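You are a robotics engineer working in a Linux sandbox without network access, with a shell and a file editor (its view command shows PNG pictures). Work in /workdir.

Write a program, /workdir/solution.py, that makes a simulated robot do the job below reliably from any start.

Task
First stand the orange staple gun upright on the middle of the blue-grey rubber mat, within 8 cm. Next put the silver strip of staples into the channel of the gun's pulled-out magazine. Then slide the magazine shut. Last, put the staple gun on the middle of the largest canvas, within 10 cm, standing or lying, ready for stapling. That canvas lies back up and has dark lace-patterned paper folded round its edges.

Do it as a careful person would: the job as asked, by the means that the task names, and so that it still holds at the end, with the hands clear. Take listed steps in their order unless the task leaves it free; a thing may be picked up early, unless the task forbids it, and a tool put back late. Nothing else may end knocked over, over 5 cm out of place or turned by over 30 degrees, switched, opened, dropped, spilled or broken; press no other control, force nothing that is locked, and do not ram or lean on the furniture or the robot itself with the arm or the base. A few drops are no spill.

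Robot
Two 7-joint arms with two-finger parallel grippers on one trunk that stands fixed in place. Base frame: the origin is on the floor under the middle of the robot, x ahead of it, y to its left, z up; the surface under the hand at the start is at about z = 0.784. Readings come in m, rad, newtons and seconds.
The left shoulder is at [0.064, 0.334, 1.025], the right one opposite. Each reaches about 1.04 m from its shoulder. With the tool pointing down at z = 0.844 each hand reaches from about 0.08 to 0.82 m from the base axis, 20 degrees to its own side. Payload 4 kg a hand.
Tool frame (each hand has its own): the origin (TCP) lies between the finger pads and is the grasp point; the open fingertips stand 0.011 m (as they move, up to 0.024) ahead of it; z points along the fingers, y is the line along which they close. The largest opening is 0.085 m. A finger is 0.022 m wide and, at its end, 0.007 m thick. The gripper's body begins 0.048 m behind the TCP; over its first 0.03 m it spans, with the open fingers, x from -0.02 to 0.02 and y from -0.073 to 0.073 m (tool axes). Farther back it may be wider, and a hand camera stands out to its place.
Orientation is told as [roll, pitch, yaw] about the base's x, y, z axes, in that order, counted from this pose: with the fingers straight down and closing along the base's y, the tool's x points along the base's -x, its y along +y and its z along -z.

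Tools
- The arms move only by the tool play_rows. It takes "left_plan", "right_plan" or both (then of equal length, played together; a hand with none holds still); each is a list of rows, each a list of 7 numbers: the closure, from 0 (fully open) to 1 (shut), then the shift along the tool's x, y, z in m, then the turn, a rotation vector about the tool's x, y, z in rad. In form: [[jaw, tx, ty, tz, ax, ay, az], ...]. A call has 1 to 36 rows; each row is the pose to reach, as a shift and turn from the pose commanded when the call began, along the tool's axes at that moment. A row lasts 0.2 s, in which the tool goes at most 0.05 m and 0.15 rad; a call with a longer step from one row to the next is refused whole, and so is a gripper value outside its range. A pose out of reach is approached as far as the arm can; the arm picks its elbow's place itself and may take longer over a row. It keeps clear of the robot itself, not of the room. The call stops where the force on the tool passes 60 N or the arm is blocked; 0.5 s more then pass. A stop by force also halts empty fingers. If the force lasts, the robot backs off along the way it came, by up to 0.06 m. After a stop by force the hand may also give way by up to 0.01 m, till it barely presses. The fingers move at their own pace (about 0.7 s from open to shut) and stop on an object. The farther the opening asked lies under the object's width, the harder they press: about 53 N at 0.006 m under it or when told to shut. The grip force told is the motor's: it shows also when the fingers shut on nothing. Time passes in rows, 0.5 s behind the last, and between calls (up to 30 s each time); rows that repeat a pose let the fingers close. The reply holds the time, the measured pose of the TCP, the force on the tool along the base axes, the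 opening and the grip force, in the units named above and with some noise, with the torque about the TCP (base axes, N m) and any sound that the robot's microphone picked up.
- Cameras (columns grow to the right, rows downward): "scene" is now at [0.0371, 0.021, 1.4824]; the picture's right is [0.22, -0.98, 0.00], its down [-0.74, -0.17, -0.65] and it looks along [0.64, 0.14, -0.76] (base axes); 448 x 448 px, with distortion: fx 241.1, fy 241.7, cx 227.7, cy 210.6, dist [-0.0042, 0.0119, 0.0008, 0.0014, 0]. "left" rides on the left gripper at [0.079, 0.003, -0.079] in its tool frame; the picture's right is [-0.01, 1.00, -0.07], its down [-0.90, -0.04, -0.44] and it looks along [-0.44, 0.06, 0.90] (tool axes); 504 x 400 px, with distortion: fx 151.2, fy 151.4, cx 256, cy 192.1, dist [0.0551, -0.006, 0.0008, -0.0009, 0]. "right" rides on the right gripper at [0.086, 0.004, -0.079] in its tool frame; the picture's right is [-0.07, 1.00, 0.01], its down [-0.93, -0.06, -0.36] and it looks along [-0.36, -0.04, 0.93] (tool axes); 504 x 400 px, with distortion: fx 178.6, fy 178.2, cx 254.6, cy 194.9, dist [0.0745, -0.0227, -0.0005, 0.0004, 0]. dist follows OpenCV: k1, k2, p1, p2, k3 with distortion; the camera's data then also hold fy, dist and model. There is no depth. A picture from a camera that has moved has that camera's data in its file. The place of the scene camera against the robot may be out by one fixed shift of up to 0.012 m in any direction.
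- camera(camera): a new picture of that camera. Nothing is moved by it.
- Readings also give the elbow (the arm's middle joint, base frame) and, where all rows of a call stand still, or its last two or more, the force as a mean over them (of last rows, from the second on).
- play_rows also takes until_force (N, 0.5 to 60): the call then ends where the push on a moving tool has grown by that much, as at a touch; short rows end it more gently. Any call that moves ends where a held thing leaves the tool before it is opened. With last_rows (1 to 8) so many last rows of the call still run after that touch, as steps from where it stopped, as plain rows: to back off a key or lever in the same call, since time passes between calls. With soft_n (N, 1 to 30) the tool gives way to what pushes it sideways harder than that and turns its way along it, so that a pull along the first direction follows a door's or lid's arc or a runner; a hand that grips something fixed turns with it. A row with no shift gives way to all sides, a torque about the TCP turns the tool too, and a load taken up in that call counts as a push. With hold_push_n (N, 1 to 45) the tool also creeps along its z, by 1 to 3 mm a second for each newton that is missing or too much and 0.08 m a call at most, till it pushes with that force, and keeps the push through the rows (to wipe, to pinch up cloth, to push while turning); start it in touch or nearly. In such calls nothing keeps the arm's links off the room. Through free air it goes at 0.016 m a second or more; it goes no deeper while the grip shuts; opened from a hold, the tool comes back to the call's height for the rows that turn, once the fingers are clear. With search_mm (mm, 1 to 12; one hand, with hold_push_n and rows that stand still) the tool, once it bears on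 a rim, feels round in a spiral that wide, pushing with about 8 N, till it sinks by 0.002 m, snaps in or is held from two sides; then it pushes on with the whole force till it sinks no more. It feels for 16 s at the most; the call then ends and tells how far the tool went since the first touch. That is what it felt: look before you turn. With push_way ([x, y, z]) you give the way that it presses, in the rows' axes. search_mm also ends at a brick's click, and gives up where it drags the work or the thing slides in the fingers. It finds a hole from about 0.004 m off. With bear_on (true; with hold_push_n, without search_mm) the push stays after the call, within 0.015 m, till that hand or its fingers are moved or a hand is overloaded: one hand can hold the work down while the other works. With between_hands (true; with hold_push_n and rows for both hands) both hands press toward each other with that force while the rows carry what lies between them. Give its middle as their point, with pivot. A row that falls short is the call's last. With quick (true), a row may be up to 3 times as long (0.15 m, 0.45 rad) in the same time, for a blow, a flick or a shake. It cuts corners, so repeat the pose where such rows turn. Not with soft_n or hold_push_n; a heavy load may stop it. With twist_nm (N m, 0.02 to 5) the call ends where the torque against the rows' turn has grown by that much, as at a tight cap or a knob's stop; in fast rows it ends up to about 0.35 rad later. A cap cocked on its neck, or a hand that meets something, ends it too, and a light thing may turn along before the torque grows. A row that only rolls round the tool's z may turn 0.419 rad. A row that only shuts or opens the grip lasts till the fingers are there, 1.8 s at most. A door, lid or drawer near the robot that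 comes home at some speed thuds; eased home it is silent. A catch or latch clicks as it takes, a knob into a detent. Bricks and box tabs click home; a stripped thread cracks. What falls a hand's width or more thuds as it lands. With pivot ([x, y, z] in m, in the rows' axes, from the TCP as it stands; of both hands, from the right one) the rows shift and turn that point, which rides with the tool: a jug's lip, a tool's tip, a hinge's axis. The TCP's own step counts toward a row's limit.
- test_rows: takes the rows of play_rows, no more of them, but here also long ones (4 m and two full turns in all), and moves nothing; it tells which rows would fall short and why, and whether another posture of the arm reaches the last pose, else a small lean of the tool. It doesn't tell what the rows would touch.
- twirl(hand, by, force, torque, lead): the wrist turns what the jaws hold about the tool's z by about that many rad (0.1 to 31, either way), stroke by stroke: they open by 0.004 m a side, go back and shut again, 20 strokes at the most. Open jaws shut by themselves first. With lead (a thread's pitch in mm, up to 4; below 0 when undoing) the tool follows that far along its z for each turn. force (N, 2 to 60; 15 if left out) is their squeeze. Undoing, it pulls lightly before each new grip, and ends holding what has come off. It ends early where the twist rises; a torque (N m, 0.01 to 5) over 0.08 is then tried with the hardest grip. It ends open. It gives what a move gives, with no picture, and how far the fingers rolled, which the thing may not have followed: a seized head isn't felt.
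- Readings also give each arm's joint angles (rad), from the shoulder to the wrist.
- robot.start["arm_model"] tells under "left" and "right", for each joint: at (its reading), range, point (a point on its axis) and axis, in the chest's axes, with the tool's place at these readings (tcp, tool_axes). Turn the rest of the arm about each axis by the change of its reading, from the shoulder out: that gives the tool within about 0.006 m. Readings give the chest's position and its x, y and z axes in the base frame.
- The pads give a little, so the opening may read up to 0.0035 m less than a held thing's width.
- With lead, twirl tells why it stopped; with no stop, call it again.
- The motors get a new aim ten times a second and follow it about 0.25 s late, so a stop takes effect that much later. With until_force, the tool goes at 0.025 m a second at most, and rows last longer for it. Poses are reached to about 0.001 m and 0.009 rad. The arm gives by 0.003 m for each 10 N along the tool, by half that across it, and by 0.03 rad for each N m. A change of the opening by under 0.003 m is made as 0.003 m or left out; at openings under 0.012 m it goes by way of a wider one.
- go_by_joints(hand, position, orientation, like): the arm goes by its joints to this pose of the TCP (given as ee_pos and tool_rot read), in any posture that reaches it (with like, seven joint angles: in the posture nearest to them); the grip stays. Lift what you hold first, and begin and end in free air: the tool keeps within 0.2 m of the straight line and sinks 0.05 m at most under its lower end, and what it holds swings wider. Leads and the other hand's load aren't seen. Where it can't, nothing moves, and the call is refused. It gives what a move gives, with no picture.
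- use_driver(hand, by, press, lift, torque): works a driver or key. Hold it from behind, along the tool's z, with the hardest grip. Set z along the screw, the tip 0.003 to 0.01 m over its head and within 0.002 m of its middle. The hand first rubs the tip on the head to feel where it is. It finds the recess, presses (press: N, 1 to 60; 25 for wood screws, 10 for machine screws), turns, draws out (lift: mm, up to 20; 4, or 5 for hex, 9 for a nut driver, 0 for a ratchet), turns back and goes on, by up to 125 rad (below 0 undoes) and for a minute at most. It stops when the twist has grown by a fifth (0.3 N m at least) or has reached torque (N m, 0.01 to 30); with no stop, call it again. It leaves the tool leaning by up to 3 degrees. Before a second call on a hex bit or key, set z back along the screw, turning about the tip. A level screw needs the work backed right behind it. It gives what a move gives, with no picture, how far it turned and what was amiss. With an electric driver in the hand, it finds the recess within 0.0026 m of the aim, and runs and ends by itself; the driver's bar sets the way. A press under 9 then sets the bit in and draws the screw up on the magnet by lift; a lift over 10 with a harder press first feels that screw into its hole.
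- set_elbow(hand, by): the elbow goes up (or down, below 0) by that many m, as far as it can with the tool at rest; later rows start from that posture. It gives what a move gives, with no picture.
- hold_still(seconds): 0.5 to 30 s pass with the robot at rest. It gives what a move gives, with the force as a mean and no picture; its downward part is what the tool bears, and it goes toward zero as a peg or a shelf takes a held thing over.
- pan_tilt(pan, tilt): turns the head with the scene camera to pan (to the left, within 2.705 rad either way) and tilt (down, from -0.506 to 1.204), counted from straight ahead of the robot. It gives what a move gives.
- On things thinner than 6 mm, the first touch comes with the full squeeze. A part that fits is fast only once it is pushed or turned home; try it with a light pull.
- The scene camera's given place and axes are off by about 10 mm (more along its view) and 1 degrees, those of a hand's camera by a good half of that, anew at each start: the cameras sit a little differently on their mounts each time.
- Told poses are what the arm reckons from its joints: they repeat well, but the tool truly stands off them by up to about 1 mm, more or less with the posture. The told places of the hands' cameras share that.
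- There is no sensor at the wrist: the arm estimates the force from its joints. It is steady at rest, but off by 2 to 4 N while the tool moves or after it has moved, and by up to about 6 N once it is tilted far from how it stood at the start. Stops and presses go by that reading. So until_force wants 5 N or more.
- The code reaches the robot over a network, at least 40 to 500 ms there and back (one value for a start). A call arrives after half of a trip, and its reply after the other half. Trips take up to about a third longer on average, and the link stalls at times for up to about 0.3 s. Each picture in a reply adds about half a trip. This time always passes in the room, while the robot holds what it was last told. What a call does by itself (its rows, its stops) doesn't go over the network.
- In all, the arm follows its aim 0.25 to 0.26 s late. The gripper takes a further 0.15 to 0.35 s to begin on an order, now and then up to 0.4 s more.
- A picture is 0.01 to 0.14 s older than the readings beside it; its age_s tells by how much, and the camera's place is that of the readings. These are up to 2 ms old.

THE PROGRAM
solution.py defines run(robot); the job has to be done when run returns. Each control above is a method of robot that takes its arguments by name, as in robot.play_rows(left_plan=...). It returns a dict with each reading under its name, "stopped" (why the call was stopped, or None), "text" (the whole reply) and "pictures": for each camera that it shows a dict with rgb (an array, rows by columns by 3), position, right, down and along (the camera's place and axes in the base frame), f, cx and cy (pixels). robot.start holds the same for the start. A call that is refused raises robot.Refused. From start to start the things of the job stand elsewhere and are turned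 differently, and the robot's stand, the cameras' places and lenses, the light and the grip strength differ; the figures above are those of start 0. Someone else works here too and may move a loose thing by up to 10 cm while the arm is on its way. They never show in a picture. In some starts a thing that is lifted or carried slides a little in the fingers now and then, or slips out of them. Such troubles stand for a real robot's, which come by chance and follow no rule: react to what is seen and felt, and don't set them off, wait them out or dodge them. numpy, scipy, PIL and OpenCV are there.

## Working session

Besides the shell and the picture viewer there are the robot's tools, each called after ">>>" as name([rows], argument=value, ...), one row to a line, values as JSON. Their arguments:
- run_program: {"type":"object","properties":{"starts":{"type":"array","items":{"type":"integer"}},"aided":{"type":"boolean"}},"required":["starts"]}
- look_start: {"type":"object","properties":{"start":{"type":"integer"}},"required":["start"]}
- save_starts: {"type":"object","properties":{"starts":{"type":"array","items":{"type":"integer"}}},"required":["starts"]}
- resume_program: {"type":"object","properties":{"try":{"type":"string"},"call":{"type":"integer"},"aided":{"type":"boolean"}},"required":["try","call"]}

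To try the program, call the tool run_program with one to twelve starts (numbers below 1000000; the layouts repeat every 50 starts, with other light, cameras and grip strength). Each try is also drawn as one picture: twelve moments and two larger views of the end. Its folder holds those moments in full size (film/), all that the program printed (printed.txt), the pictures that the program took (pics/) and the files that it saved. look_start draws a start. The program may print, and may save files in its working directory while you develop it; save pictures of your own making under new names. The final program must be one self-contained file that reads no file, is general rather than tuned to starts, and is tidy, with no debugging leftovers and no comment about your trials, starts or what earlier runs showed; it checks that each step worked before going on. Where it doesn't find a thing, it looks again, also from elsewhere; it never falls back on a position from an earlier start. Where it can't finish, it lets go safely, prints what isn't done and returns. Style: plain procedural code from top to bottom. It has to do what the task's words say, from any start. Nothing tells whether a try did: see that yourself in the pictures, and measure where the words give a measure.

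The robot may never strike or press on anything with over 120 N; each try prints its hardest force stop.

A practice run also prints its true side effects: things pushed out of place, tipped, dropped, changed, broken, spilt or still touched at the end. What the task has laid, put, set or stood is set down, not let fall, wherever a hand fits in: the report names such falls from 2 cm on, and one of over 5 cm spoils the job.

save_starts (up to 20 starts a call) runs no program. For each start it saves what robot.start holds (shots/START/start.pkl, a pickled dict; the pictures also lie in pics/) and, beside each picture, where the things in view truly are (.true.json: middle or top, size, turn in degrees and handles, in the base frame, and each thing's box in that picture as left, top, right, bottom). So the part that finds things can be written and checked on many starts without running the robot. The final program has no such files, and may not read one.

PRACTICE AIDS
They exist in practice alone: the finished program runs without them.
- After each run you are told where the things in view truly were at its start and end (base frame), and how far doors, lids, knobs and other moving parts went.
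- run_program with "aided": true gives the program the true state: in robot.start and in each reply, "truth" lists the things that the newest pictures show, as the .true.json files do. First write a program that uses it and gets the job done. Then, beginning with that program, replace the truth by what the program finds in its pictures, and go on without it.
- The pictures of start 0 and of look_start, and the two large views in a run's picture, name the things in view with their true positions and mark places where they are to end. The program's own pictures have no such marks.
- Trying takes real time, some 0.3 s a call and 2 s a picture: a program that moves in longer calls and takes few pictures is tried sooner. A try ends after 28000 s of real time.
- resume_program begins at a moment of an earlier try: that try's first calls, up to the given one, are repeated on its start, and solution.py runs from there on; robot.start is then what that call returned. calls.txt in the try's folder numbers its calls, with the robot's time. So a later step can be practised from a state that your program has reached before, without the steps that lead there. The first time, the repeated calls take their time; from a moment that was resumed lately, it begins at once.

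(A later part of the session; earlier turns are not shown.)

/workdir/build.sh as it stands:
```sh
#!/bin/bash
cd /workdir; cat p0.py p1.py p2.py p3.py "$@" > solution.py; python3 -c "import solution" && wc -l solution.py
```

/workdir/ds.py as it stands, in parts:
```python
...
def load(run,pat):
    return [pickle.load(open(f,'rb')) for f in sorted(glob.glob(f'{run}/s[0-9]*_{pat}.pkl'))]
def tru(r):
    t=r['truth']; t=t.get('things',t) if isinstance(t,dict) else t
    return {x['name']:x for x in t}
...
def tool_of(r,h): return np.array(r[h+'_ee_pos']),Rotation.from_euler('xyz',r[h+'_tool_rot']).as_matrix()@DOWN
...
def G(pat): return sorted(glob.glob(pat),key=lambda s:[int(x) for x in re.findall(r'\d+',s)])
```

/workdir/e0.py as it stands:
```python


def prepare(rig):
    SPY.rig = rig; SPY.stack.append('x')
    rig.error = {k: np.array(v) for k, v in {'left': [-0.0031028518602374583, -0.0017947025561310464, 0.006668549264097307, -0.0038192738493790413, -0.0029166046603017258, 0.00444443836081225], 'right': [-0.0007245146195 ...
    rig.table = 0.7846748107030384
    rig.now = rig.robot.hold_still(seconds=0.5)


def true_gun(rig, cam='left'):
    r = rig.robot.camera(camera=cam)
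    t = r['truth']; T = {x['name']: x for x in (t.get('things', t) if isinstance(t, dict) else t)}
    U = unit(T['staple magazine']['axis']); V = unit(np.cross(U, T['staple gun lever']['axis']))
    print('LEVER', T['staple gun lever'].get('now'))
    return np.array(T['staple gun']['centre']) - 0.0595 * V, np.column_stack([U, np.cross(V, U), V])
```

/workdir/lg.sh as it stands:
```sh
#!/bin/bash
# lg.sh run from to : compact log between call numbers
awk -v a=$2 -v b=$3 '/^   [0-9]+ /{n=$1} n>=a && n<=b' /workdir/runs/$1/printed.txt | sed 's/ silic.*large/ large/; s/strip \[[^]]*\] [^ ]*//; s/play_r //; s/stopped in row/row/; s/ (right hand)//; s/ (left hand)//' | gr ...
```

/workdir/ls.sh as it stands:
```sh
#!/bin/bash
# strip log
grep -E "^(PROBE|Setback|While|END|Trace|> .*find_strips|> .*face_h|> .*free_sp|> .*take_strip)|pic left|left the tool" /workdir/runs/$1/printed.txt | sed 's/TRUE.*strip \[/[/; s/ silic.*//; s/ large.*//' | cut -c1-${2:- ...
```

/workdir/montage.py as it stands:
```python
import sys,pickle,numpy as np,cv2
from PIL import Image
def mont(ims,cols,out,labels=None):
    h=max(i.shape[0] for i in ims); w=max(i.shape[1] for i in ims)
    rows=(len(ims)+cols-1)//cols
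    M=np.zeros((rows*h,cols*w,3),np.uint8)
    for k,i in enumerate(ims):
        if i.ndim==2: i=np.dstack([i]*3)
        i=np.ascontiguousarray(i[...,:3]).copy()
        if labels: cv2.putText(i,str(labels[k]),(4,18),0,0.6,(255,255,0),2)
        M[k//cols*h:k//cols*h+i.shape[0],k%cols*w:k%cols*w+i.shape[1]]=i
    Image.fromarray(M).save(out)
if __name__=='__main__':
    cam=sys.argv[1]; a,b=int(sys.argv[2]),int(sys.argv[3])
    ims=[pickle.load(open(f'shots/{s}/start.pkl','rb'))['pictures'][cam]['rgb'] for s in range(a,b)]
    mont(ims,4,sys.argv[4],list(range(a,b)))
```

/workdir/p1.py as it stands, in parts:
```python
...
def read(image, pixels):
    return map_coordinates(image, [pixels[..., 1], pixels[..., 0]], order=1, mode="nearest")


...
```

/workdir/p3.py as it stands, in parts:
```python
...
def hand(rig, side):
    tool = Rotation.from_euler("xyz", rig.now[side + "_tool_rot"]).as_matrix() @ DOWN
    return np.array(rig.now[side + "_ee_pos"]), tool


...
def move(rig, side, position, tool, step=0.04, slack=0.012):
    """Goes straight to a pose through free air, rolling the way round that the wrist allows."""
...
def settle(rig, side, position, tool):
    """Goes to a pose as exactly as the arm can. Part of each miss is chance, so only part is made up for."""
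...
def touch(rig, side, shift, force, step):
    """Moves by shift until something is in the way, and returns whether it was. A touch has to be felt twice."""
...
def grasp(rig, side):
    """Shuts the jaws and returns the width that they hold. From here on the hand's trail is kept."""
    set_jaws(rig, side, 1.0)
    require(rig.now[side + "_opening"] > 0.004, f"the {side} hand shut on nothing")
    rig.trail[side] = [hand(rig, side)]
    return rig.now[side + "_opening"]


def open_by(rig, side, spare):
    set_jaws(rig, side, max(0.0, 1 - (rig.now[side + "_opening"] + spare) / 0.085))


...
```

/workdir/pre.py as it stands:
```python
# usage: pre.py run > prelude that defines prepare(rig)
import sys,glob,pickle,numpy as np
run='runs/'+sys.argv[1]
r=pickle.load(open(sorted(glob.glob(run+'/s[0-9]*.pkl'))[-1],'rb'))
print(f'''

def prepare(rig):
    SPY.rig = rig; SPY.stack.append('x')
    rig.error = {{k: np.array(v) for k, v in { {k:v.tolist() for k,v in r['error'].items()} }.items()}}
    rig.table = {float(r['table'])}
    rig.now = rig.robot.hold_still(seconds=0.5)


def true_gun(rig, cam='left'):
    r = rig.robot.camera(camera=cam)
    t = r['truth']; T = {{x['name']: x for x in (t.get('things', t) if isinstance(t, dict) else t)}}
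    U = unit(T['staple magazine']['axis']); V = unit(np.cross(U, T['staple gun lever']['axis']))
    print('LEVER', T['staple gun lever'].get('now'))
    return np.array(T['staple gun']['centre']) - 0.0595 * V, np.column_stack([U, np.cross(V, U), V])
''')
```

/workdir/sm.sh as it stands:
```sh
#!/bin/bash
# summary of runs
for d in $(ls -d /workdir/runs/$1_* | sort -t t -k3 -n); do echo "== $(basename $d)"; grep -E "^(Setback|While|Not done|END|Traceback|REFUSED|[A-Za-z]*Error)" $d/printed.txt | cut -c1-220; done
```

>>> run_program(starts=[24,33,29,15,0,6], aided=true)

```text
start 24: the program ran to its end; ended at 389 s after 192 calls; force stops 0; side effects: none; picture: runs/029_start24/film.png
truly, at the start (base frame, m): staple gun middle [0.481, -0.322, 0.8], turned -164.0 degrees; iron rest top [0.374, 0.021, 0.792], turned 81.0 degrees; strip of staples middle [0.472, 0.337, 0.79], turned -5.0 degrees; staple channel top [0.437, -0.172, 0.8], turned -164.0 degrees; staple magazine middle [0.443, -0.155, 0.8], slid to 0.095 (shut 0.0, open 0.095); large canvas middle [0.704, -0.049, 0.795], turned 176.0 degrees; silicone iron rest middle [0.374, 0.021, 0.789], turned 81.0 degrees; staple gun lever middle [0.558, -0.322, 0.8], turned to -0.0 degrees (shut 0.0, open 27.0); black lace paper middle [0.702, -0.051, 0.791], its own corners [[0.849, 0.094, 0.803], [0.562, 0.105, 0.808], [0.54, -0.191, 0.786], [0.828, -0.211, 0.805]], 86% lying open; staple lifter middle [0.641, 0.38, 0.797], turned -7.0 degrees
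truly, at the end (base frame, m): staple gun middle [0.697, -0.048, 0.847], turned -51.0 degrees; iron rest top [0.374, 0.021, 0.792], turned 81.0 degrees; strip of staples middle [11.079, -31.903, -99.99], turned -3.0 degrees; staple channel top [0.737, -0.016, 0.791], turned -51.0 degrees; staple magazine middle [0.75, -0.006, 0.795], slid to 0.0 (shut 0.0, open 0.095); large canvas middle [0.704, -0.05, 0.795], turned 176.0 degrees; staple box middle [0.588, 0.49, 0.796], turned -129.0 degrees; pine offcut middle [0.606, 0.593, 0.796], turned -1.0 degrees; staple lifter middle [0.641, 0.38, 0.797], turned -7.0 degrees; staple gun lever middle [0.702, -0.045, 0.924], turned to -0.0 degrees (shut 0.0, open 27.0); silicone iron rest middle [0.374, 0.021, 0.789], turned 81.0 degrees; sanding block middle [0.645, 0.731, 0.801], turned -7.0 degrees
truly, parts that move: staple magazine slides from 0 (shut) to 95 (open) mm: 95 at the start, -0 to 95 on the way, 0 at the end; staple gun lever turns from 0 (shut) to 27 (open) degrees: -0 at the start, -0 to -0 on the way, -0 at the end

start 33: the program ran to its end; ended at 372 s after 182 calls; force stops 0; side effects: none; picture: runs/029_start33/film.png
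truly, at the start (base frame, m): staple gun middle [0.568, -0.234, 0.786], turned 170.0 degrees; iron rest top [0.475, 0.029, 0.777], turned 79.0 degrees; strip of staples middle [0.406, 0.215, 0.775], turned -14.0 degrees; staple channel top [0.499, -0.094, 0.789], turned 170.0 degrees; staple magazine middle [0.502, -0.077, 0.789], slid to 0.0949 (shut 0.0, open 0.095); large canvas middle [0.933, 0.084, 0.78], turned 105.0 degrees; staple gun lever middle [0.644, -0.221, 0.784], turned to -0.0 degrees (shut 0.0, open 27.0); silicone iron rest middle [0.475, 0.029, 0.774], turned 79.0 degrees
truly, at the end (base frame, m): staple gun middle [0.474, 0.009, 0.837], turned 0.0 degrees; iron rest top [0.475, 0.029, 0.777], turned 79.0 degrees; strip of staples middle [0.445, 0.205, 0.775], turned 11.0 degrees; staple channel top [0.475, 0.155, 0.78], turned 0.0 degrees; staple magazine middle [0.475, 0.172, 0.785], slid to 0.0949 (shut 0.0, open 0.095); large canvas middle [0.933, 0.084, 0.78], turned 105.0 degrees; staple box middle [0.541, 0.573, 0.781], turned -66.0 degrees; staple lifter middle [0.61, 0.485, 0.782], turned 10.0 degrees; pine offcut middle [0.487, 0.711, 0.781], turned -32.0 degrees; staple gun lever middle [0.474, 0.015, 0.913], turned to -0.0 degrees (shut 0.0, open 27.0); silicone iron rest middle [0.475, 0.029, 0.774], turned 79.0 degrees
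truly, parts that move: staple magazine slides from 0 (shut) to 95 (open) mm: 94.9 at the start, 94.9 to 94.9 on the way, 94.9 at the end; staple gun lever turns from 0 (shut) to 27 (open) degrees: -0 at the start, -0 to -0 on the way, -0 at the end

start 29: the program ran to its end; ended at 453 s after 217 calls; force stops 0; side effects: none; picture: runs/029_start29/film.png
truly, at the start (base frame, m): staple gun middle [0.574, -0.244, 0.79], turned 168.0 degrees; iron rest top [0.395, -0.041, 0.781], turned -88.0 degrees; strip of staples middle [0.346, 0.085, 0.779], turned -99.0 degrees; staple channel top [0.509, -0.102, 0.793], turned 168.0 degrees; staple magazine middle [0.512, -0.085, 0.793], slid to 0.0949 (shut 0.0, open 0.095); large canvas middle [0.768, 0.074, 0.784], turned -162.0 degrees; silicone iron rest middle [0.395, -0.041, 0.778], turned -88.0 degrees; staple gun lever middle [0.651, -0.233, 0.788], turned to -0.0 degrees (shut 0.0, open 27.0); black lace paper middle [0.767, 0.071, 0.78], its own corners [[0.848, 0.261, 0.792], [0.578, 0.161, 0.797], [0.671, -0.12, 0.776], [0.944, -0.028, 0.794]], 87% lying open
truly, at the end (base frame, m): staple gun middle [0.761, 0.068, 0.836], turned -35.0 degrees; iron rest top [0.396, -0.041, 0.781], turned -88.0 degrees; strip of staples middle [15.669, -29.939, -100.001], turned 180.0 degrees; staple channel top [0.79, 0.11, 0.78], turned -35.0 degrees; staple magazine middle [0.8, 0.124, 0.784], slid to 0.0 (shut 0.0, open 0.095); large canvas middle [0.768, 0.074, 0.784], turned -162.0 degrees; staple box middle [0.57, 0.575, 0.785], turned -142.0 degrees; staple lifter middle [0.633, 0.484, 0.786], turned 17.0 degrees; pine offcut middle [0.544, 0.7, 0.785], turned 30.0 degrees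; silicone iron rest middle [0.396, -0.041, 0.778], turned -88.0 degrees
truly, parts that move: staple magazine slides from 0 (shut) to 95 (open) mm: 94.9 at the start, 0 to 94.9 on the way, 0 at the end; staple gun lever turns from 0 (shut) to 27 (open) degrees: -0 at the start, -0 to -0 on the way, -0 at the end

start 15: the program ran to its end; ended at 345 s after 198 calls; force stops 0; side effects: none; picture: runs/029_start15/film.png
truly, at the start (base frame, m): staple gun middle [0.493, -0.234, 0.788], turned -159.0 degrees; iron rest top [0.406, 0.082, 0.78], turned -75.0 degrees; strip of staples middle [0.423, 0.318, 0.778], turned -80.0 degrees; staple channel top [0.438, -0.087, 0.788], turned -159.0 degrees; staple magazine middle [0.442, -0.07, 0.788], slid to 0.095 (shut 0.0, open 0.095); large canvas middle [0.797, -0.016, 0.783], turned -12.0 degrees; silicone iron rest middle [0.406, 0.082, 0.777], turned -75.0 degrees; staple gun lever middle [0.57, -0.228, 0.788], turned to -0.0 degrees (shut 0.0, open 27.0); black lace paper middle [0.799, -0.015, 0.779], its own corners [[0.633, -0.137, 0.791], [0.916, -0.188, 0.796], [0.979, 0.101, 0.774], [0.697, 0.161, 0.793]], 87% lying open; staple lifter middle [0.605, 0.473, 0.785], turned 1.0 degrees
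truly, at the end (base frame, m): staple gun middle [0.796, -0.02, 0.835], turned -56.0 degrees; iron rest top [0.406, 0.082, 0.78], turned -75.0 degrees; strip of staples middle [13.461, -30.917, -100.002], turned 0.0 degrees; staple channel top [0.838, 0.008, 0.779], turned -56.0 degrees; staple magazine middle [0.853, 0.017, 0.783], slid to 0.0 (shut 0.0, open 0.095); large canvas middle [0.797, -0.016, 0.783], turned -12.0 degrees; staple box middle [0.548, 0.57, 0.784], turned -104.0 degrees; staple lifter middle [0.605, 0.473, 0.785], turned 1.0 degrees; pine offcut middle [0.52, 0.746, 0.784], turned 6.0 degrees; small canvas middle [0.636, -0.645, 0.783], turned -86.0 degrees; sanding block middle [0.565, 0.821, 0.789], turned -5.0 degrees; teal dotted cotton middle [0.637, -0.645, 0.775], its own corners [[0.492, -0.516, 0.775], [0.508, -0.786, 0.775], [0.779, -0.772, 0.775], [0.763, -0.502, 0.775]], 100% lying open
truly, parts that move: staple magazine slides from 0 (shut) to 95 (open) mm: 95 at the start, 0 to 95 on the way, 0 at the end; staple gun lever turns from 0 (shut) to 27 (open) degrees: -0 at the start, -0 to -0 on the way, -0 at the end

start 0: the program ran to its end; ended at 419 s after 226 calls; force stops 0; side effects: none; picture: runs/029_start0/film.png
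truly, at the start (base frame, m): staple gun middle [0.549, -0.161, 0.797], turned -153.0 degrees; iron rest top [0.451, 0.163, 0.789], turned -80.0 degrees; strip of staples middle [0.337, 0.401, 0.787], turned 62.0 degrees; staple channel top [0.478, -0.022, 0.797], turned -153.0 degrees; staple magazine middle [0.481, -0.004, 0.797], slid to 0.095 (shut 0.0, open 0.095); large canvas middle [0.913, 0.179, 0.792], turned -82.0 degrees; silicone iron rest middle [0.451, 0.163, 0.786], turned -80.0 degrees; staple gun lever middle [0.625, -0.148, 0.797], turned to -0.0 degrees (shut 0.0, open 27.0); staple lifter middle [0.596, 0.562, 0.795], turned -4.0 degrees; staple box middle [0.505, 0.656, 0.793], turned -32.0 degrees; claw hammer middle [0.694, 0.469, 0.798], turned 11.0 degrees
truly, at the end (base frame, m): staple gun middle [0.894, 0.153, 0.844], turned -39.0 degrees; iron rest top [0.451, 0.163, 0.789], turned -80.0 degrees; strip of staples middle [16.732, -29.277, -99.993], turned 178.0 degrees; staple channel top [0.926, 0.192, 0.788], turned -39.0 degrees; staple magazine middle [0.937, 0.206, 0.793], slid to 0.0 (shut 0.0, open 0.095); large canvas middle [0.913, 0.179, 0.792], turned -82.0 degrees; staple lifter middle [0.596, 0.562, 0.795], turned -4.0 degrees; staple box middle [0.505, 0.656, 0.793], turned -32.0 degrees; pine offcut middle [0.511, 0.768, 0.793], turned -6.0 degrees; silicone iron rest middle [0.451, 0.163, 0.786], turned -80.0 degrees; small canvas middle [0.736, -0.554, 0.792], turned -80.0 degrees; sanding block middle [0.441, 0.894, 0.798], turned 0.0 degrees; teal dotted cotton middle [0.736, -0.555, 0.784], its own corners [[0.578, -0.442, 0.784], [0.623, -0.709, 0.784], [0.891, -0.666, 0.784], [0.846, -0.399, 0.784]], 100%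 lying open
truly, parts that move: staple magazine slides from 0 (shut) to 95 (open) mm: 95 at the start, 0 to 95 on the way, 0 at the end; staple gun lever turns from 0 (shut) to 27 (open) degrees: -0 at the start, -0 to -0 on the way, -0 at the end

start 6: the program ran to its end; ended at 337 s after 192 calls; force stops 0; side effects: none; picture: runs/029_start6/film.png
truly, at the start (base frame, m): staple gun middle [0.579, -0.359, 0.798], turned 166.0 degrees; iron rest top [0.531, -0.123, 0.789], turned 80.0 degrees; strip of staples middle [0.343, 0.308, 0.787], turned 14.0 degrees; staple channel top [0.52, -0.215, 0.801], turned 166.0 degrees; staple magazine middle [0.524, -0.198, 0.801], slid to 0.0949 (shut 0.0, open 0.095); large canvas middle [0.935, -0.032, 0.792], turned -169.0 degrees; silicone iron rest middle [0.531, -0.123, 0.786], turned 80.0 degrees; staple gun lever middle [0.656, -0.352, 0.796], turned to -0.0 degrees (shut 0.0, open 27.0)
truly, at the end (base frame, m): staple gun middle [0.925, -0.041, 0.844], turned -46.0 degrees; iron rest top [0.531, -0.123, 0.789], turned 80.0 degrees; strip of staples middle [14.291, -30.717, -99.993], turned 0.0 degrees; staple channel top [0.962, -0.006, 0.788], turned -46.0 degrees; staple magazine middle [0.974, 0.006, 0.792], slid to 0.0 (shut 0.0, open 0.095); large canvas middle [0.935, -0.032, 0.792], turned -169.0 degrees; silicone iron rest middle [0.531, -0.123, 0.786], turned 80.0 degrees; pine offcut middle [0.583, 0.588, 0.793], turned 29.0 degrees; staple box middle [0.603, 0.452, 0.793], turned -82.0 degrees; sanding block middle [0.623, 0.697, 0.798], turned -4.0 degrees; staple lifter middle [0.686, 0.362, 0.794], turned 0.0 degrees
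truly, parts that move: staple magazine slides from 0 (shut) to 95 (open) mm: 94.9 at the start, 0 to 94.9 on the way, 0 at the end; staple gun lever turns from 0 (shut) to 27 (open) degrees: -0 at the start, -0 to -0 on the way, -0 at the end
```

```bash
cd /workdir && ./sm.sh 029
```

```text
== 029_start0
Setback while putting the gun on the canvas: the gun didn't stay standing
END t 418.8 calls 226
== 029_start6
END t 337.4 calls 192
== 029_start15
END t 345.4 calls 198
== 029_start24
END t 388.6 calls 192
== 029_start29
END t 452.3 calls 217
== 029_start33
Setback while loading the strip: the left hand shut on nothing
Setback while loading the strip: the strip lies too close to the gun
Setback while standing the gun on the mat: the right hand fell short
Setback while standing the gun on the mat: the right hand fell short
Setback while standing the gun on the mat: the right hand fell short
Setback while standing the gun on the mat: the right hand fell short
Setback while standing the gun on the mat: the right hand fell short
Setback while standing the gun on the mat: the right hand fell short
Not done: standing the gun on the mat, loading the strip, shutting the magazine, putting the gun on the canvas
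END t 372.0 calls 182
```

```bash
cd /workdir && ./lg.sh 029_start33 76 135 200 | grep -v "hold_s" | cut -c1-185; ./ls.sh 029_start33 | tail -22 | head -14
```

```text
   77 pic right TRUE ([0.474  0.009  0.7775] rpy[ 0.   0.  89.4])  large [0.933, 0.084, 0.78] 105.0/0
> find_gun/search_gun (([0.4753 0.0091 0.7761] rpy[-0.5 -0.4 89.5]) 0.8851) 0.3s
> follow/find_rectangle ([0.474  0.028  0.7779] 2.9671 0.6142) 0.2s
> follow/find_rectangle ([0.474  0.028  0.7779] 2.9671 0.6142) 0.3s
> do_job/follow ([0.474  0.028  0.7779] 2.9671) 0.5s
   78 go_by_ R t136 [0.4199, -0.3401, 1.0195] F[0.7, 0.4, 0.5] o0.0851/0 q[-0.02  0.16  0.01  1.78 -0.    1.21  0.04] el1.44   
   79 L t140 [0.4755, 0.2172, 0.9818] F[-0.6, 0.0, 0.9] o0.0851/0 q[ 0.72  0.39  0.64  1.66 -0.25  1.18 -1.57] el1.41   
   80 L t140 [0.4757, 0.2183, 0.9775] F[0.2, -0.9, 2.6] o0.0851/0 q[ 0.72  0.39  0.64  1.68 -0.25  1.16 -1.57] el1.41   
   82 pic left TRUE ([0.474  0.009  0.7775] rpy[ 0.   0.  89.4])  large [0.933, 0.084, 0.78] 105.0/0
> fit look_into_channel (([0.4689 0.0098 0.7762] rpy[-0.5 -0.4 86.7]) 0.8114) guess ([0.4753 0.0091 0.7761] rpy[-0.5 -0.4 89.5])
   83 L t143 [0.4788, 0.1747, 0.8576] F[0.8, -1.1, 1.5] o0.0851/0 q[ 0.74  0.59  0.56  1.8  -0.4   0.86 -1.5 ] el1.37   
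   85 pic left TRUE ([0.474  0.009  0.7775] rpy[ 0.   0.  89.4])  large [0.933, 0.084, 0.78] 105.0/0
> look_into_channel/centre_on_channel (([0.474  0.0095 0.7779] rpy[ 0.   0.  89.4]) 1.9099) 0.3s
> look_into_channel/speckle_in_channel 0.0036306381 0.0s
   86 L t146 [0.4788, 0.1748, 0.9822] F[0.4, -1.2, 0.0] o0.0276/0 q[ 0.79  0.42  0.64  1.61 -0.26  1.2  -1.61] el1.41   
   87 L t147 [0.4053, 0.214, 0.9819] F[1.6, -2.5, 0.4] o0.0276/0 q[ 0.83  0.22  0.62  1.87 -0.14  1.09 -1.49] el1.44   
   88 L t148 [0.4047, 0.2137, 0.8892] F[1.1, -1.2, 1.8] o0.0276/0 q[ 0.75  0.37  0.56  2.02 -0.26  0.82 -1.37] el1.42   
   90 pic left TRUE ([0.474  0.009  0.7775] rpy[ 0.   0.  89.4])  large [0.933, 0.084, 0.78] 105.0/0
> hover_over_strip/find_strips (([0.4052 0.2148 0.7799] 1.2915 0.8309)) 2.3s
   91 L t153 [0.4058, 0.2144, 0.8204] F[1.4, 0.0, 1.2] o0.0276/0 q[ 0.65  0.52  0.45  2.1  -0.39  0.61 -1.21] el1.39   
   93 pic left TRUE ([0.474  0.009  0.7775] rpy[ 0.   0.  89.4])  large [0.933, 0.084, 0.78] 105.0/0
> hover_over_strip/find_strips (([0.406  0.2148 0.7799] 1.3265 1.0257)) 2.3s
   94 L t158 [0.4073, 0.2192, 0.814] F[0.6, -0.6, 1.0] o0.0276/0 q[ 0.65  0.53  0.46  2.11 -0.41  0.58 -1.22] el1.39   
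   95 L t159 [0.4061, 0.2205, 0.8147] F[1.2, -1.3, 0.6] o0.0276/0 q[ 0.63  0.52  0.45  2.12 -0.42  0.58 -1.21] el1.39   
   96 L t160 [0.4073, 0.2193, 0.8149] F[0.7, -1.4, -0.3] o0.0276/0 q[ 0.64  0.52  0.45  2.12 -0.42  0.58 -1.21] el1.39   
   97 L t163 [0.4071, 0.2194, 0.795] F[-0.1, -0.4, 2.5] o0.0276/0 q[ 0.6   0.57  0.41  2.13 -0.45  0.52 -1.18] el1.38 6 row 13: the force on the tool changed by as muc 
   98 L t164 [0.4072, 0.2192, 0.795] F[0.4, -1.1, 2.0] o0.0276/0 q[ 0.6   0.57  0.41  2.13 -0.45  0.52 -1.18] el1.38 6 row 3: the force on the tool changed by as much 
   99 L t165 [0.407, 0.2194, 0.7994] F[0.0, -0.6, 0.5] o0.0276/0 q[ 0.62  0.56  0.43  2.12 -0.44  0.55 -1.2 ] el1.38   
   100 L t166 [0.4074, 0.2199, 0.799] F[0.5, -0.4, -0.2] o0.0276/0 q[ 0.62  0.57  0.43  2.12 -0.44  0.55 -1.2 ] el1.38   
   101 L t166 [0.4074, 0.2188, 0.7987] F[1.0, -0.5, 1.6] o0.0276/0 q[ 0.62  0.57  0.43  2.12 -0.44  0.55 -1.2 ] el1.38   
   102 L t167 [0.4072, 0.2188, 0.7986] F[1.0, -0.3, 0.4] o0.0276/0 q[ 0.62  0.56  0.43  2.13 -0.44  0.54 -1.2 ] el1.38   
   103 L t168 [0.4072, 0.2199, 0.799] F[0.1, -0.4, 0.6] o0.0276/0 q[ 0.61  0.56  0.42  2.13 -0.45  0.53 -1.18] el1.38   
   104 L t169 [0.4073, 0.2198, 0.7991] F[0.2, -0.6, 0.7] o0.0115/25 q[ 0.61  0.56  0.42  2.13 -0.45  0.53 -1.18] el1.38   
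   105 L t171 [0.4073, 0.2198, 0.7991] F[0.1, -0.6, 0.6] o0.0189/0 q[ 0.61  0.56  0.42  2.13 -0.45  0.53 -1.18] el1.38   
   106 L t171 [0.4072, 0.22, 0.8083] F[1.3, -1.1, -0.1] o0.0189/0 q[ 0.62  0.54  0.44  2.12 -0.43  0.56 -1.19] el1.39   
   107 L t172 [0.4194, 0.2167, 0.8081] F[-1.0, 0.1, 0.2] o0.0189/0 q[ 0.62  0.56  0.44  2.08 -0.43  0.58 -1.2 ] el1.38   
   108 L t174 [0.4194, 0.2162, 0.8033] F[-0.5, -0.9, 1.3] o0.0189/0 q[ 0.61  0.57  0.43  2.08 -0.44  0.57 -1.19] el1.38 6 row 5: the force on the tool changed by as much 
   109 L t175 [0.4195, 0.2161, 0.8031] F[0.4, 1.2, 2.3] o0.0189/0 q[ 0.61  0.57  0.43  2.08 -0.43  0.58 -1.19] el1.38 6 row 3: the force on the tool changed by as much 
   110 L t176 [0.4195, 0.2171, 0.8072] F[1.0, -1.4, -1.3] o0.0189/0 q[ 0.61  0.56  0.44  2.08 -0.43  0.59 -1.2 ] el1.38   
   111 L t177 [0.4077, 0.219, 0.8083] F[1.5, -0.8, 1.2] o0.0189/0 q[ 0.62  0.54  0.44  2.12 -0.43  0.56 -1.2 ] el1.38   
   112 L t178 [0.4063, 0.22, 0.7995] F[0.9, -1.9, 0.4] o0.0189/0 q[ 0.61  0.56  0.42  2.13 -0.44  0.53 -1.18] el1.38   
   113 L t178 [0.4075, 0.2201, 0.799] F[0.1, -1.2, 1.4] o0.0189/0 q[ 0.61  0.56  0.42  2.13 -0.44  0.53 -1.18] el1.38   
   114 L t180 [0.4075, 0.2201, 0.7988] F[1.2, -1.8, 1.1] o0.0000/20 q[ 0.62  0.56  0.43  2.13 -0.44  0.53 -1.19] el1.38   
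Setback while loading the strip: the left hand shut on nothing
   115 L t181 [0.4075, 0.2201, 0.7988] F[1.2, -1.8, 1.1] o0.0099/0 q[ 0.62  0.56  0.43  2.13 -0.44  0.53 -1.19] el1.38   
   116 L t182 [0.4069, 0.2202, 0.8598] F[-0.1, -0.5, -0.2] o0.0099/0 q[ 0.71  0.43  0.53  2.07 -0.32  0.71 -1.3 ] el1.41   
   117 L t184 [0.4079, 0.2203, 0.9817] F[0.1, -0.2, 0.8] o0.0099/0 q[ 0.8   0.22  0.61  1.87 -0.14  1.1  -1.46] el1.44   
   118 go_by_ L t191 [0.3301, 0.52, 1.0202] F[1.9, -0.5, 0.4] o0.0099/0 q[ 0.02  0.09  0.7   1.87 -0.06  1.21  0.7 ] el1.44   
   119 R t193 [0.28, -0.1099, 1.0454] F[1.7, -0.4, -1.4] o0.0851/0 q[ 0.28 -0.18 -0.24  2.08 -0.32  0.99  0.85] el1.44   
   121 pic right TRUE ([0.474  0.009  0.7775] rpy[ 0.   0.  89.4])  large [0.933, 0.084, 0.78] 105.0/0
> find_gun/search_gun (([0.4754 0.0091 0.776 ] rpy[-0.5 -0.4 89.2]) 0.8897) 0.4s
> follow/find_rectangle ([0.474  0.028  0.7779] 2.9671 0.6201) 0.2s
> follow/find_rectangle ([0.474  0.028  0.7779] 2.9671 0.6201) 0.3s
> do_job/follow ([0.474  0.028  0.7779] 2.9671) 0.5s
   122 go_by_ R t198 [0.4202, -0.34, 1.0204] F[-0.3, 0.7, -0.3] o0.0851/0 q[-0.    0.16  0.03  1.77 -0.    1.21  0.03] el1.44   
   123 L t202 [0.4748, 0.2169, 0.9804] F[0.7, -0.1, 0.2] o0.0851/0 q[ 0.66  0.37  0.55  1.66 -0.2   1.17 -1.61] el1.42   
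   124 L t202 [0.4759, 0.2185, 0.9783] F[0.7, -1.2, 0.6] o0.0851/0 q[ 0.65  0.38  0.55  1.67 -0.21  1.16 -1.6 ] el1.42   
   126 pic left TRUE ([0.474  0.009  0.7775] rpy[ 0.   0.  89.4])  large [0.933, 0.084, 0.78] 105.0/0
> fit look_into_channel (([0.4709 0.0084 0.7762] rpy[-0.5 -0.4 88.1]) 0.8342) guess ([0.4754 0.0091 0.776 ] rpy[-0.5 -0.4 89.2])
   127 L t205 [0.4775, 0.1731, 0.8574] F[0.2, -1.0, 2.1] o0.0851/0 q[ 0.67  0.57  0.46  1.8  -0.33  0.84 -1.59] el1.38   
   129 pic left TRUE ([0.474  0.009  0.7775] rpy[ 0.   0.  89.4])  large [0.933, 0.084, 0.78] 105.0/0
> look_into_channel/centre_on_channel (([0.474  0.0083 0.7779] rpy[ 0.   0.  89.5]) 1.7939) 0.4s
> look_into_channel/speckle_in_channel 0.0048410892 0.0s
   130 L t208 [0.4768, 0.1732, 0.9827] F[0.0, -1.4, 1.2] o0.0269/0 q[ 0.72  0.4   0.52  1.61 -0.22  1.19 -1.69] el1.41   
   131 L t209 [0.4061, 0.2148, 0.9812] F[2.7, -1.6, 0.8] o0.0269/0 q[ 0.73  0.21  0.5   1.86 -0.11  1.09 -1.52] el1.44   
   132 L t210 [0.4057, 0.2148, 0.89] F[-0.3, -1.5, 0.3] o0.0269/0 q[ 0.66  0.36  0.45  2.02 -0.22  0.81 -1.41] el1.42   
   134 pic left TRUE ([0.474  0.009  0.7775] rpy[ 0.   0.  89.4])  large [0.933, 0.084, 0.78] 105.0/0
> hover_over_strip/find_strips (([0.4236 0.2268 0.7799] 0.1047 0.2062)) 2.4s
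   135 L t215 [0.4055, 0.2144, 0.9819] F[1.0, -0.4, 1.2] o0.0269/0 q[ 0.71  0.21  0.48  1.86 -0.11  1.09 -1.52] el1.44   
   93 pic left [0.406, 0.215, 0.775] -14.0/0
> hover_over_strip/find_strips (([0.406  0.2148 0.7799] 1.3265 1.0257)) 2.3s
> take_strip/find_strip None 4.6s
Setback while loading the strip: the left hand shut on nothing
   126 pic left [0.445, 0.205, 0.775] 11.0/0
   129 pic left [0.445, 0.205, 0.775] 11.0/0
   134 pic left [0.445, 0.205, 0.775] 11.0/0
> hover_over_strip/find_strips (([0.4236 0.2268 0.7799] 0.1047 0.2062)) 2.4s
   138 pic left [0.445, 0.205, 0.775] 11.0/0
   141 pic left [0.445, 0.205, 0.775] 11.0/0
   144 pic left [0.445, 0.205, 0.775] 11.0/0
> find_strip/find_strips (([0.4444 0.204  0.7799] 1.7453 0.8663) ([0.4744 0.186  0.7799] 0.2094 0.2302) ([0.5176 0.0912 0.7799] 2.8623 0.1968) ([0.3544 0.1224 0.7799] 2.8623 0.1963) ([0.3256 0.102  0.
   148 pic left [0.445, 0.205, 0.775] 11.0/0
> hover_over_strip/find_strips (([0.4444 0.2048 0.7799] 1.7453 0.9296)) 2.6s
```

```bash
cd /workdir && ./lg.sh 029_start0 190 226 200 | grep -v "hold_s" | cut -c1-185 | grep -B14 -A6 "^Setback"
```

```text
   198 R t362 [0.4534, 0.1176, 0.9192] F[0.7, 0.1, 1.6] o0.0679/0 q[-0.34  1.65 -1.64  1.94  1.72  0.46 -0.1 ] el1.00 10  
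   199 R t364 [0.4531, 0.1177, 0.9192] F[0.1, 0.3, 1.5] o0.0208/53 q[-0.34  1.65 -1.64  1.94  1.72  0.46 -0.11] el1.00   
   200 R t366 [0.4534, 0.118, 0.9495] F[1.1, -1.0, -5.4] o0.0208/52 q[-0.34  1.6  -1.69  1.93  1.65  0.49 -0.1 ] el1.02   
   201 R t367 [0.4527, 0.1172, 0.9689] F[2.1, -1.1, -4.9] o0.0208/53 q[-0.34  1.54 -1.7   1.96  1.71  0.5  -0.23] el1.04   
   202 set_el R t368 [0.4532, 0.1175, 0.9692] F[1.6, -1.9, -5.1] o0.0208/52 q[-0.32  1.63 -1.8   1.95  1.74  0.62 -0.2 ] el1.00   
   203 R t371 [0.6009, 0.1219, 0.9707] F[1.6, -0.4, -4.9] o0.0208/53 q[-0.27  1.62 -1.79  1.64  1.72  0.61 -0.11] el1.01   
   204 R t374 [0.7536, 0.1276, 0.9694] F[1.3, -0.4, -4.1] o0.0208/52 q[-0.13  1.61 -1.8   1.24  1.71  0.58 -0.02] el1.01   
   205 R t376 [0.8794, 0.1342, 0.9694] F[-0.3, -1.4, -4.5] o0.0208/52 q[ 0.09  1.58 -1.85  0.72  1.61  0.57  0.19] el1.03   
   206 R t381 [0.88, 0.1338, 0.9145] F[0.6, -1.1, 0.1] o0.0208/53 q[ 0.07  1.67 -1.82  0.75  1.63  0.48  0.2 ] el0.99 7 row 22: the force on the tool changed by as mu 
   207 R t382 [0.8798, 0.1338, 0.9145] F[1.3, -0.8, -2.2] o0.0208/53 q[ 0.07  1.66 -1.81  0.75  1.63  0.48  0.19] el0.99 7 row 4: the force on the tool changed by as muc 
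   208 R t385 [0.8796, 0.1348, 0.9133] F[1.1, -2.1, 1.3] o0.0508/0 q[ 0.08  1.66 -1.81  0.74  1.63  0.49  0.19] el0.99   
   209 R t386 [0.8443, 0.0907, 0.9363] F[1.9, -1.5, 0.4] o0.0508/0 q[-0.09  1.62 -1.73  1.04  1.78  0.5  -0.1 ] el1.01   
   211 pic right TRUE ([0.894  0.153  0.7845] rpy[ 0.   0.  51.1])  large [0.913, 0.179, 0.792] -82.0/0
> leave_gun/fit_resting_gun (([0.883  0.136  0.7835] rpy[ 0.  -0.5 49.9]) 0.6057) 0.0s
Setback while putting the gun on the canvas: the gun didn't stay standing
   212 R t389 [0.8445, 0.0909, 0.936] F[2.0, -1.5, 0.4] o0.0508/0 q[-0.09  1.62 -1.73  1.04  1.78  0.5  -0.1 ] el1.01   
   213 R t390 [0.8093, 0.0475, 0.9583] F[1.2, -1.1, 1.1] o0.0508/0 q[-0.24  1.57 -1.7   1.26  1.86  0.52 -0.27] el1.03   
   214 R t391 [0.8092, 0.0482, 0.9944] F[1.1, -2.5, 0.7] o0.0508/0 q[-0.23  1.52 -1.73  1.24  1.8   0.57 -0.24] el1.05   
   215 go_by_ R t396 [0.5001, -0.3603, 1.05] F[1.3, 0.2, 0.5] o0.0508/0 q[-0.79  0.63 -1.3   1.43  0.6   1.53  1.09] el1.37   
   216 go_by_ R t400 [0.4194, -0.3404, 1.0196] F[0.0, 0.4, -0.5] o0.0508/0 q[-0.07  0.16 -0.04  1.78  0.    1.21  0.03] el1.44   
   217 R t404 [0.6259, -0.0556, 1.0498] F[0.2, -0.3, 1.2] o0.0849/0 q[ 0.45  0.4  -0.11  1.53  0.34  0.65 -0.49] el1.41   
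```

```bash
cd /workdir && ./lg.sh 029_start33 148 160 200 | grep -v "hold_s" | cut -c1-185; python3 pre.py 029_start33 > e0.py; cat > e6.py <<'E'

def do_job(rig):
    prepare(rig)
    rig.jaw['left'] = 1.0
    def t(): rig.robot.camera(camera='left')
    position, tool = hand(rig, "left")
    for k in range(4):
        t()
        open_by(rig, "left", 0.007); t()
        aside = (rig.now["left_opening"] / 2 + 0.0033) * tool[:, 1]
        for shift in (0 * Z, aside):
            settle(rig, "left", position + shift + 0.009 * Z, tool)
        t()
        touch(rig, "left", -0.01 * Z, 6, 0.002); t()
        for shift in (aside + 0.009 * Z, 0.009 * Z):
            move(rig, "left", position + shift, tool, step=0.01)
        t()
        settle(rig, "left", position, tool)
        try: grasp(rig, "left")
        except Setback: return
E
./build.sh dbg.py e0.py e6.py
```

```text
   148 pic left TRUE ([0.474  0.009  0.7775] rpy[ 0.   0.  89.4])  large [0.933, 0.084, 0.78] 105.0/0
> hover_over_strip/find_strips (([0.4444 0.2048 0.7799] 1.7453 0.9296)) 2.6s
Setback while loading the strip: the strip lies too close to the gun
   149 L t239 [0.4445, 0.2035, 0.89] F[-0.3, -1.6, 0.3] o0.0361/0 q[ 0.86  0.49  0.77  1.9  -0.43  0.92 -1.63] el1.39   
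   150 L t240 [0.4445, 0.2038, 0.9503] F[0.6, -0.5, 0.2] o0.0361/0 q[ 0.91  0.4   0.82  1.81 -0.33  1.08 -1.72] el1.41   
   151 L t241 [0.4444, 0.2037, 0.9816] F[0.7, -1.1, -0.5] o0.0361/0 q[ 0.93  0.36  0.84  1.75 -0.29  1.16 -1.76] el1.42   
   152 go_by_ L t249 [0.3302, 0.5204, 1.0199] F[2.1, -2.4, 2.1] o0.0361/0 q[-0.03  0.09  0.65  1.87 -0.06  1.2   0.7 ] el1.44   
   153 R t252 [0.2796, -0.1122, 1.0446] F[0.7, -0.1, 1.4] o0.0851/0 q[ 0.3  -0.19 -0.21  2.09 -0.32  0.99  0.86] el1.44   
   155 pic right TRUE ([0.474  0.009  0.7775] rpy[ 0.   0.  89.4])  large [0.933, 0.084, 0.78] 105.0/0
> find_gun/search_gun (([0.4752 0.0093 0.776 ] rpy[-0.6 -0.4 89.3]) 0.8863) 0.3s
> follow/find_rectangle ([0.474  0.028  0.7779] 2.9671 0.6189) 0.2s
> follow/find_rectangle ([0.474  0.028  0.7779] 2.9671 0.6189) 0.3s
> do_job/follow ([0.474  0.028  0.7779] 2.9671) 0.5s
> do_job/place_on_mat ([0.474  0.018  0.7779] rpy[ 0.  0. 80.]) 0.2s
   156 R t260 [0.4672, 0.0024, 0.9829] F[0.2, 0.7, -0.1] o0.0683/0 q[ 0.17  1.31 -2.01  1.27  1.42  2.05  3.06] el1.14   
Setback while standing the gun on the mat: the right hand fell short
   157 go_by_ R t270 [0.4203, -0.3398, 1.02] F[0.5, 0.8, -0.9] o0.0683/0 q[-0.08  0.16 -0.06  1.77  0.01  1.21  0.02] el1.44   
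   158 R t272 [0.2812, -0.1107, 1.0455] F[1.9, -0.5, -0.2] o0.0851/0 q[ 0.27 -0.18 -0.24  2.08 -0.32  0.99  0.85] el1.44   
   160 pic right TRUE ([0.474  0.009  0.7775] rpy[ 0.   0.  89.4])  large [0.933, 0.084, 0.78] 105.0/0
> find_gun/search_gun (([0.4752 0.0088 0.7762] rpy[-0.5 -0.3 89.3]) 0.8709) 0.3s
> follow/find_rectangle ([0.474  0.028  0.7779] 2.9671 0.6225) 0.2s
> follow/find_rectangle ([0.474  0.028  0.7779] 2.9671 0.6225) 0.3s
> do_job/follow ([0.474  0.028  0.7779] 2.9671) 0.5s
> do_job/place_on_mat ([0.474  0.018  0.7779] rpy[ 0.  0. 80.]) 0.2s
1300 solution.py
```

>>> resume_program(try="029_start33", call=104, aided=true)

```text
start 33: the program ran to its end; ended at 189 s after 27 calls; force stops 0; side effects: staple strip is still touched; picture: runs/030_start33/film.png
truly, at the start (base frame, m): staple gun middle [0.568, -0.234, 0.786], turned 170.0 degrees; iron rest top [0.475, 0.029, 0.777], turned 79.0 degrees; strip of staples middle [0.406, 0.215, 0.775], turned -14.0 degrees; staple channel top [0.499, -0.094, 0.789], turned 170.0 degrees; staple magazine middle [0.502, -0.077, 0.789], slid to 0.0949 (shut 0.0, open 0.095); large canvas middle [0.933, 0.084, 0.78], turned 105.0 degrees; staple gun lever middle [0.644, -0.221, 0.784], turned to -0.0 degrees (shut 0.0, open 27.0); silicone iron rest middle [0.475, 0.029, 0.774], turned 79.0 degrees
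truly, at the end (base frame, m): staple gun middle [0.474, 0.009, 0.837], turned 0.0 degrees; iron rest top [0.475, 0.029, 0.777], turned 79.0 degrees; strip of staples middle [0.411, 0.211, 0.775], turned -11.0 degrees; staple channel top [0.475, 0.155, 0.78], turned 0.0 degrees; staple magazine middle [0.475, 0.172, 0.785], slid to 0.0949 (shut 0.0, open 0.095); large canvas middle [0.933, 0.084, 0.78], turned 105.0 degrees; silicone iron rest middle [0.475, 0.029, 0.774], turned 79.0 degrees; staple gun lever middle [0.474, 0.015, 0.913], turned to -0.0 degrees (shut 0.0, open 27.0); staple lifter middle [0.61, 0.485, 0.782], turned 10.0 degrees; staple box middle [0.541, 0.573, 0.781], turned -66.0 degrees; claw hammer middle [0.718, 0.365, 0.786], turned 16.0 degrees
truly, parts that move: staple magazine slides from 0 (shut) to 95 (open) mm: 94.9 at the start, 94.9 to 94.9 on the way, 94.9 at the end; staple gun lever turns from 0 (shut) to 27 (open) degrees: -0 at the start, -0 to -0 on the way, -0 at the end
```

```bash
cd /workdir && grep -E "pic left| L t" runs/030_start33/printed.txt | sed 's/TRUE.*strip \[/[/; s/ silic.*//; s/ large.*//; s/ q\[.*el1...//' | cut -c1-110
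```

```text
   2 pic left [0.406, 0.214, 0.775] -15.0/0
   3 play_r L t171 [0.4074, 0.2195, 0.7988] F[0.2, -0.6, 0.6] o0.0189/0   
   4 pic left [0.406, 0.214, 0.775] -14.0/0
   5 play_r L t172 [0.4071, 0.2202, 0.8083] F[1.0, -1.3, -1.2] o0.0189/0   
   6 play_r L t173 [0.4071, 0.2189, 0.8083] F[1.1, -0.8, -0.6] o0.0189/0   
   7 play_r L t174 [0.4067, 0.219, 0.8071] F[0.2, -0.2, 0.2] o0.0189/0   
   8 play_r L t174 [0.408, 0.2201, 0.8083] F[0.3, -1.9, 1.2] o0.0189/0   
   9 play_r L t175 [0.4077, 0.2191, 0.8071] F[0.9, -1.3, -0.5] o0.0189/0   
   10 play_r L t176 [0.4194, 0.2169, 0.8083] F[0.5, -0.5, -0.3] o0.0189/0   
   11 play_r L t177 [0.4191, 0.2168, 0.8083] F[0.5, -0.5, -0.2] o0.0189/0   
   12 play_r L t178 [0.4201, 0.2158, 0.8074] F[0.1, -1.0, 0.6] o0.0189/0   
   13 play_r L t178 [0.4201, 0.2158, 0.8075] F[0.2, -1.0, 0.5] o0.0189/0   
   14 play_r L t179 [0.4193, 0.217, 0.8089] F[1.7, -1.6, 0.5] o0.0189/0   
   15 pic left [0.406, 0.214, 0.775] -14.0/0
   16 play_r L t181 [0.4195, 0.2166, 0.8034] F[1.5, 0.0, 3.3] o0.0189/0 6 stopped in row 6 (left hand): the fo
   17 play_r L t182 [0.4199, 0.2165, 0.8034] F[1.4, -0.5, 3.4] o0.0189/0 6 stopped in row 3 (left hand): the f
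   18 pic left [0.413, 0.211, 0.775] -11.0/0
   19 play_r L t183 [0.4195, 0.2164, 0.8083] F[1.1, -0.6, 1.0] o0.0189/0   
   20 play_r L t184 [0.4068, 0.2199, 0.807] F[1.3, -1.1, 1.6] o0.0189/0   
   21 pic left [0.413, 0.211, 0.775] -11.0/0
   22 play_r L t185 [0.4092, 0.2188, 0.8025] F[0.7, -0.1, 9.2] o0.0191/0   
   23 play_r L t186 [0.41, 0.2184, 0.8021] F[1.3, -2.3, 14.4] o0.0200/2   
   24 play_r L t186 [0.4096, 0.2186, 0.802] F[1.5, -1.3, 16.1] o0.0200/2   
   25 play_r L t187 [0.409, 0.2189, 0.802] F[2.5, -2.4, 19.8] o0.0205/2   
   26 play_r L t188 [0.4103, 0.2186, 0.8015] F[4.2, -1.7, 22.5] o0.0212/4   
   27 play_r L t189 [0.4091, 0.2188, 0.8027] F[4.5, -1.8, 25.5] o0.0000/15   
```

```bash
cd /workdir && ls shots | sort -n | tr '\n' ' '; cat > t42.py <<'E'
from ds import *
for run in G('runs/01[789]_*')+G('runs/02*_start*'):
    txt=open(run+'/printed.txt').read().split('\n')
    o=[]
    for i,l in enumerate(txt):
        if l.startswith('> hover_over_strip/find_strips'):
            k=max(j for j in range(i) if ' pic left' in txt[j]); n=int(txt[k].split()[0])
            x=[float(a) for a in re.findall(r'-?\d+\.\d*',l)]
            r=pickle.load(open(glob.glob(run+'/s%03d_*.pkl'%n)[0],'rb'))
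            s=tru(r).get('strip of staples')
            if not s: continue
            p,t=tool_of(r,'left'); e=(np.array(x[:3])-s['centre'])@t*1000
            if abs(e[0])>15 or abs(e[1])>15: continue
            o.append('[%d h%.2f %+.1f %+.1f s%.2f]'%(s.get('tilt',0),p[2]-x[2],e[0],e[1],x[4]))
    if o: print(run[5:],' '.join(o))
E
python3 t42.py
```

```text
0 1 2 3 4 5 6 7 8 9 10 11 12 13 14 15 16 17 18 19 20 21 22 23 24 25 26 27 28 29 30 31 32 33 34 35 36 37 38 39 017_start3 [0 h0.10 -0.7 -0.4 s1.07] [0 h0.10 -1.0 -0.3 s1.24] [0 h0.04 -1.1 -0.2 s1.40]
017_start5 [0 h0.10 +3.4 -0.2 s0.76] [0 h0.04 -0.5 +0.5 s1.16]
017_start14 [0 h0.10 -0.1 +1.6 s1.04] [0 h0.04 +0.7 +1.2 s1.38]
017_start19 [0 h0.10 -0.3 +0.1 s1.58] [0 h0.04 +0.5 +0.4 s1.33]
020_start5 [0 h0.10 -0.5 +0.5 s0.83] [0 h0.04 +0.2 -0.4 s1.00]
020_start14 [0 h0.10 +0.4 +1.8 s1.11] [0 h0.04 +0.1 +1.1 s1.32] [180 h0.10 +2.3 +0.8 s0.99] [180 h0.04 +0.7 +0.7 s0.99]
020_start15 [0 h0.10 -0.8 +0.7 s1.00] [0 h0.04 +0.9 +1.0 s1.32]
020_start22 [0 h0.10 +2.0 +0.5 s1.06] [0 h0.04 +3.8 +0.4 s1.05]
020_start29 [0 h0.10 +0.9 +0.5 s1.14]
020_start33 [0 h0.10 -1.2 -0.6 s0.80] [0 h0.04 -1.2 -0.5 s1.05]
024_start2 [0 h0.10 +0.3 +0.3 s1.25] [0 h0.04 +0.0 -0.4 s1.39]
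024_start4 [0 h0.10 -0.3 +0.3 s1.41] [0 h0.04 -0.2 +0.3 s1.58]
024_start5 [0 h0.10 +3.4 -0.2 s0.84] [0 h0.04 -0.7 -0.3 s1.05]
024_start6 [0 h0.10 -0.5 +0.5 s0.89]
024_start24 [0 h0.10 +4.6 -0.5 s0.86] [0 h0.04 +0.6 -0.9 s1.23]
024_start33 [0 h0.10 -1.0 +0.2 s0.83] [0 h0.04 -1.2 -0.5 s1.10]
025_start5 [180 h0.10 +0.7 -0.4 s0.60] [180 h0.05 +1.7 -0.4 s0.86] [180 h0.10 +0.7 -0.4 s0.65] [180 h0.05 +0.6 -0.4 s0.81]
027_start14 [180 h0.11 +4.0 +0.8 s0.81] [180 h0.04 +5.6 +1.0 s0.82] [180 h0.11 +5.2 +0.8 s0.48] [180 h0.04 +5.2 -0.2 s0.63] [0 h0.11 +6.4 -0.0 s0.42] [0 h0.11 +2.8 -0.0 s0.45] [0 h0.04 +2.0 +0.0 s0.80] [180 h0.11 +4.6 +1.4 s0.35] [180 h0.11 +4.8 +0.7 s0.43] [180 h0.11 +4.0 +0.3 s0.48] [180 h0.04 +3.2 +0.4 s0.81] [90 h0.11 -0.4 +1.8 s0.39] [90 h0.11 -0.4 +1.4 s0.41] [90 h0.11 -0.2 +1.0 s0.37] [90 h0.11 -14.7 +1.3 s0.20] [90 h0.11 -0.5 -1.0 s0.26]
028_start2 [0 h0.11 +0.3 +0.3 s1.25] [0 h0.04 +0.4 +0.3 s1.32]
028_start5 [0 h0.11 -1.4 -0.1 s0.84] [0 h0.04 -0.6 -0.3 s0.98]
028_start14 [0 h0.11 +0.2 +1.4 s1.08] [0 h0.04 +0.3 +1.4 s1.34]
028_start24 [0 h0.11 +0.6 -0.1 s1.15] [0 h0.04 +0.6 -0.0 s1.20]
028_start33 [0 h0.11 -0.2 +0.0 s0.84] [0 h0.04 -0.2 +0.1 s0.96]
028_start38 [0 h0.11 +3.1 -0.4 s0.87] [0 h0.04 +3.1 -0.4 s1.07]
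029_start0 [0 h0.11 +1.3 +0.4 s1.39] [0 h0.11 +0.4 +0.7 s1.22] [0 h0.04 +1.1 +0.3 s1.39]
029_start6 [0 h0.11 -0.5 +0.5 s0.91] [0 h0.04 -0.5 +0.5 s0.95]
029_start15 [0 h0.11 +1.6 +1.2 s0.88] [0 h0.04 +1.0 +0.2 s1.32]
029_start24 [0 h0.11 +0.6 -0.1 s1.03] [0 h0.04 +0.5 -0.8 s1.13]
029_start29 [0 h0.11 +0.5 +0.6 s1.02] [0 h0.04 +8.7 +1.0 s1.03]
029_start33 [0 h0.11 -0.4 -0.7 s0.83] [0 h0.04 -0.2 +0.0 s1.03] [0 h0.11 -0.1 -0.6 s0.93]
```

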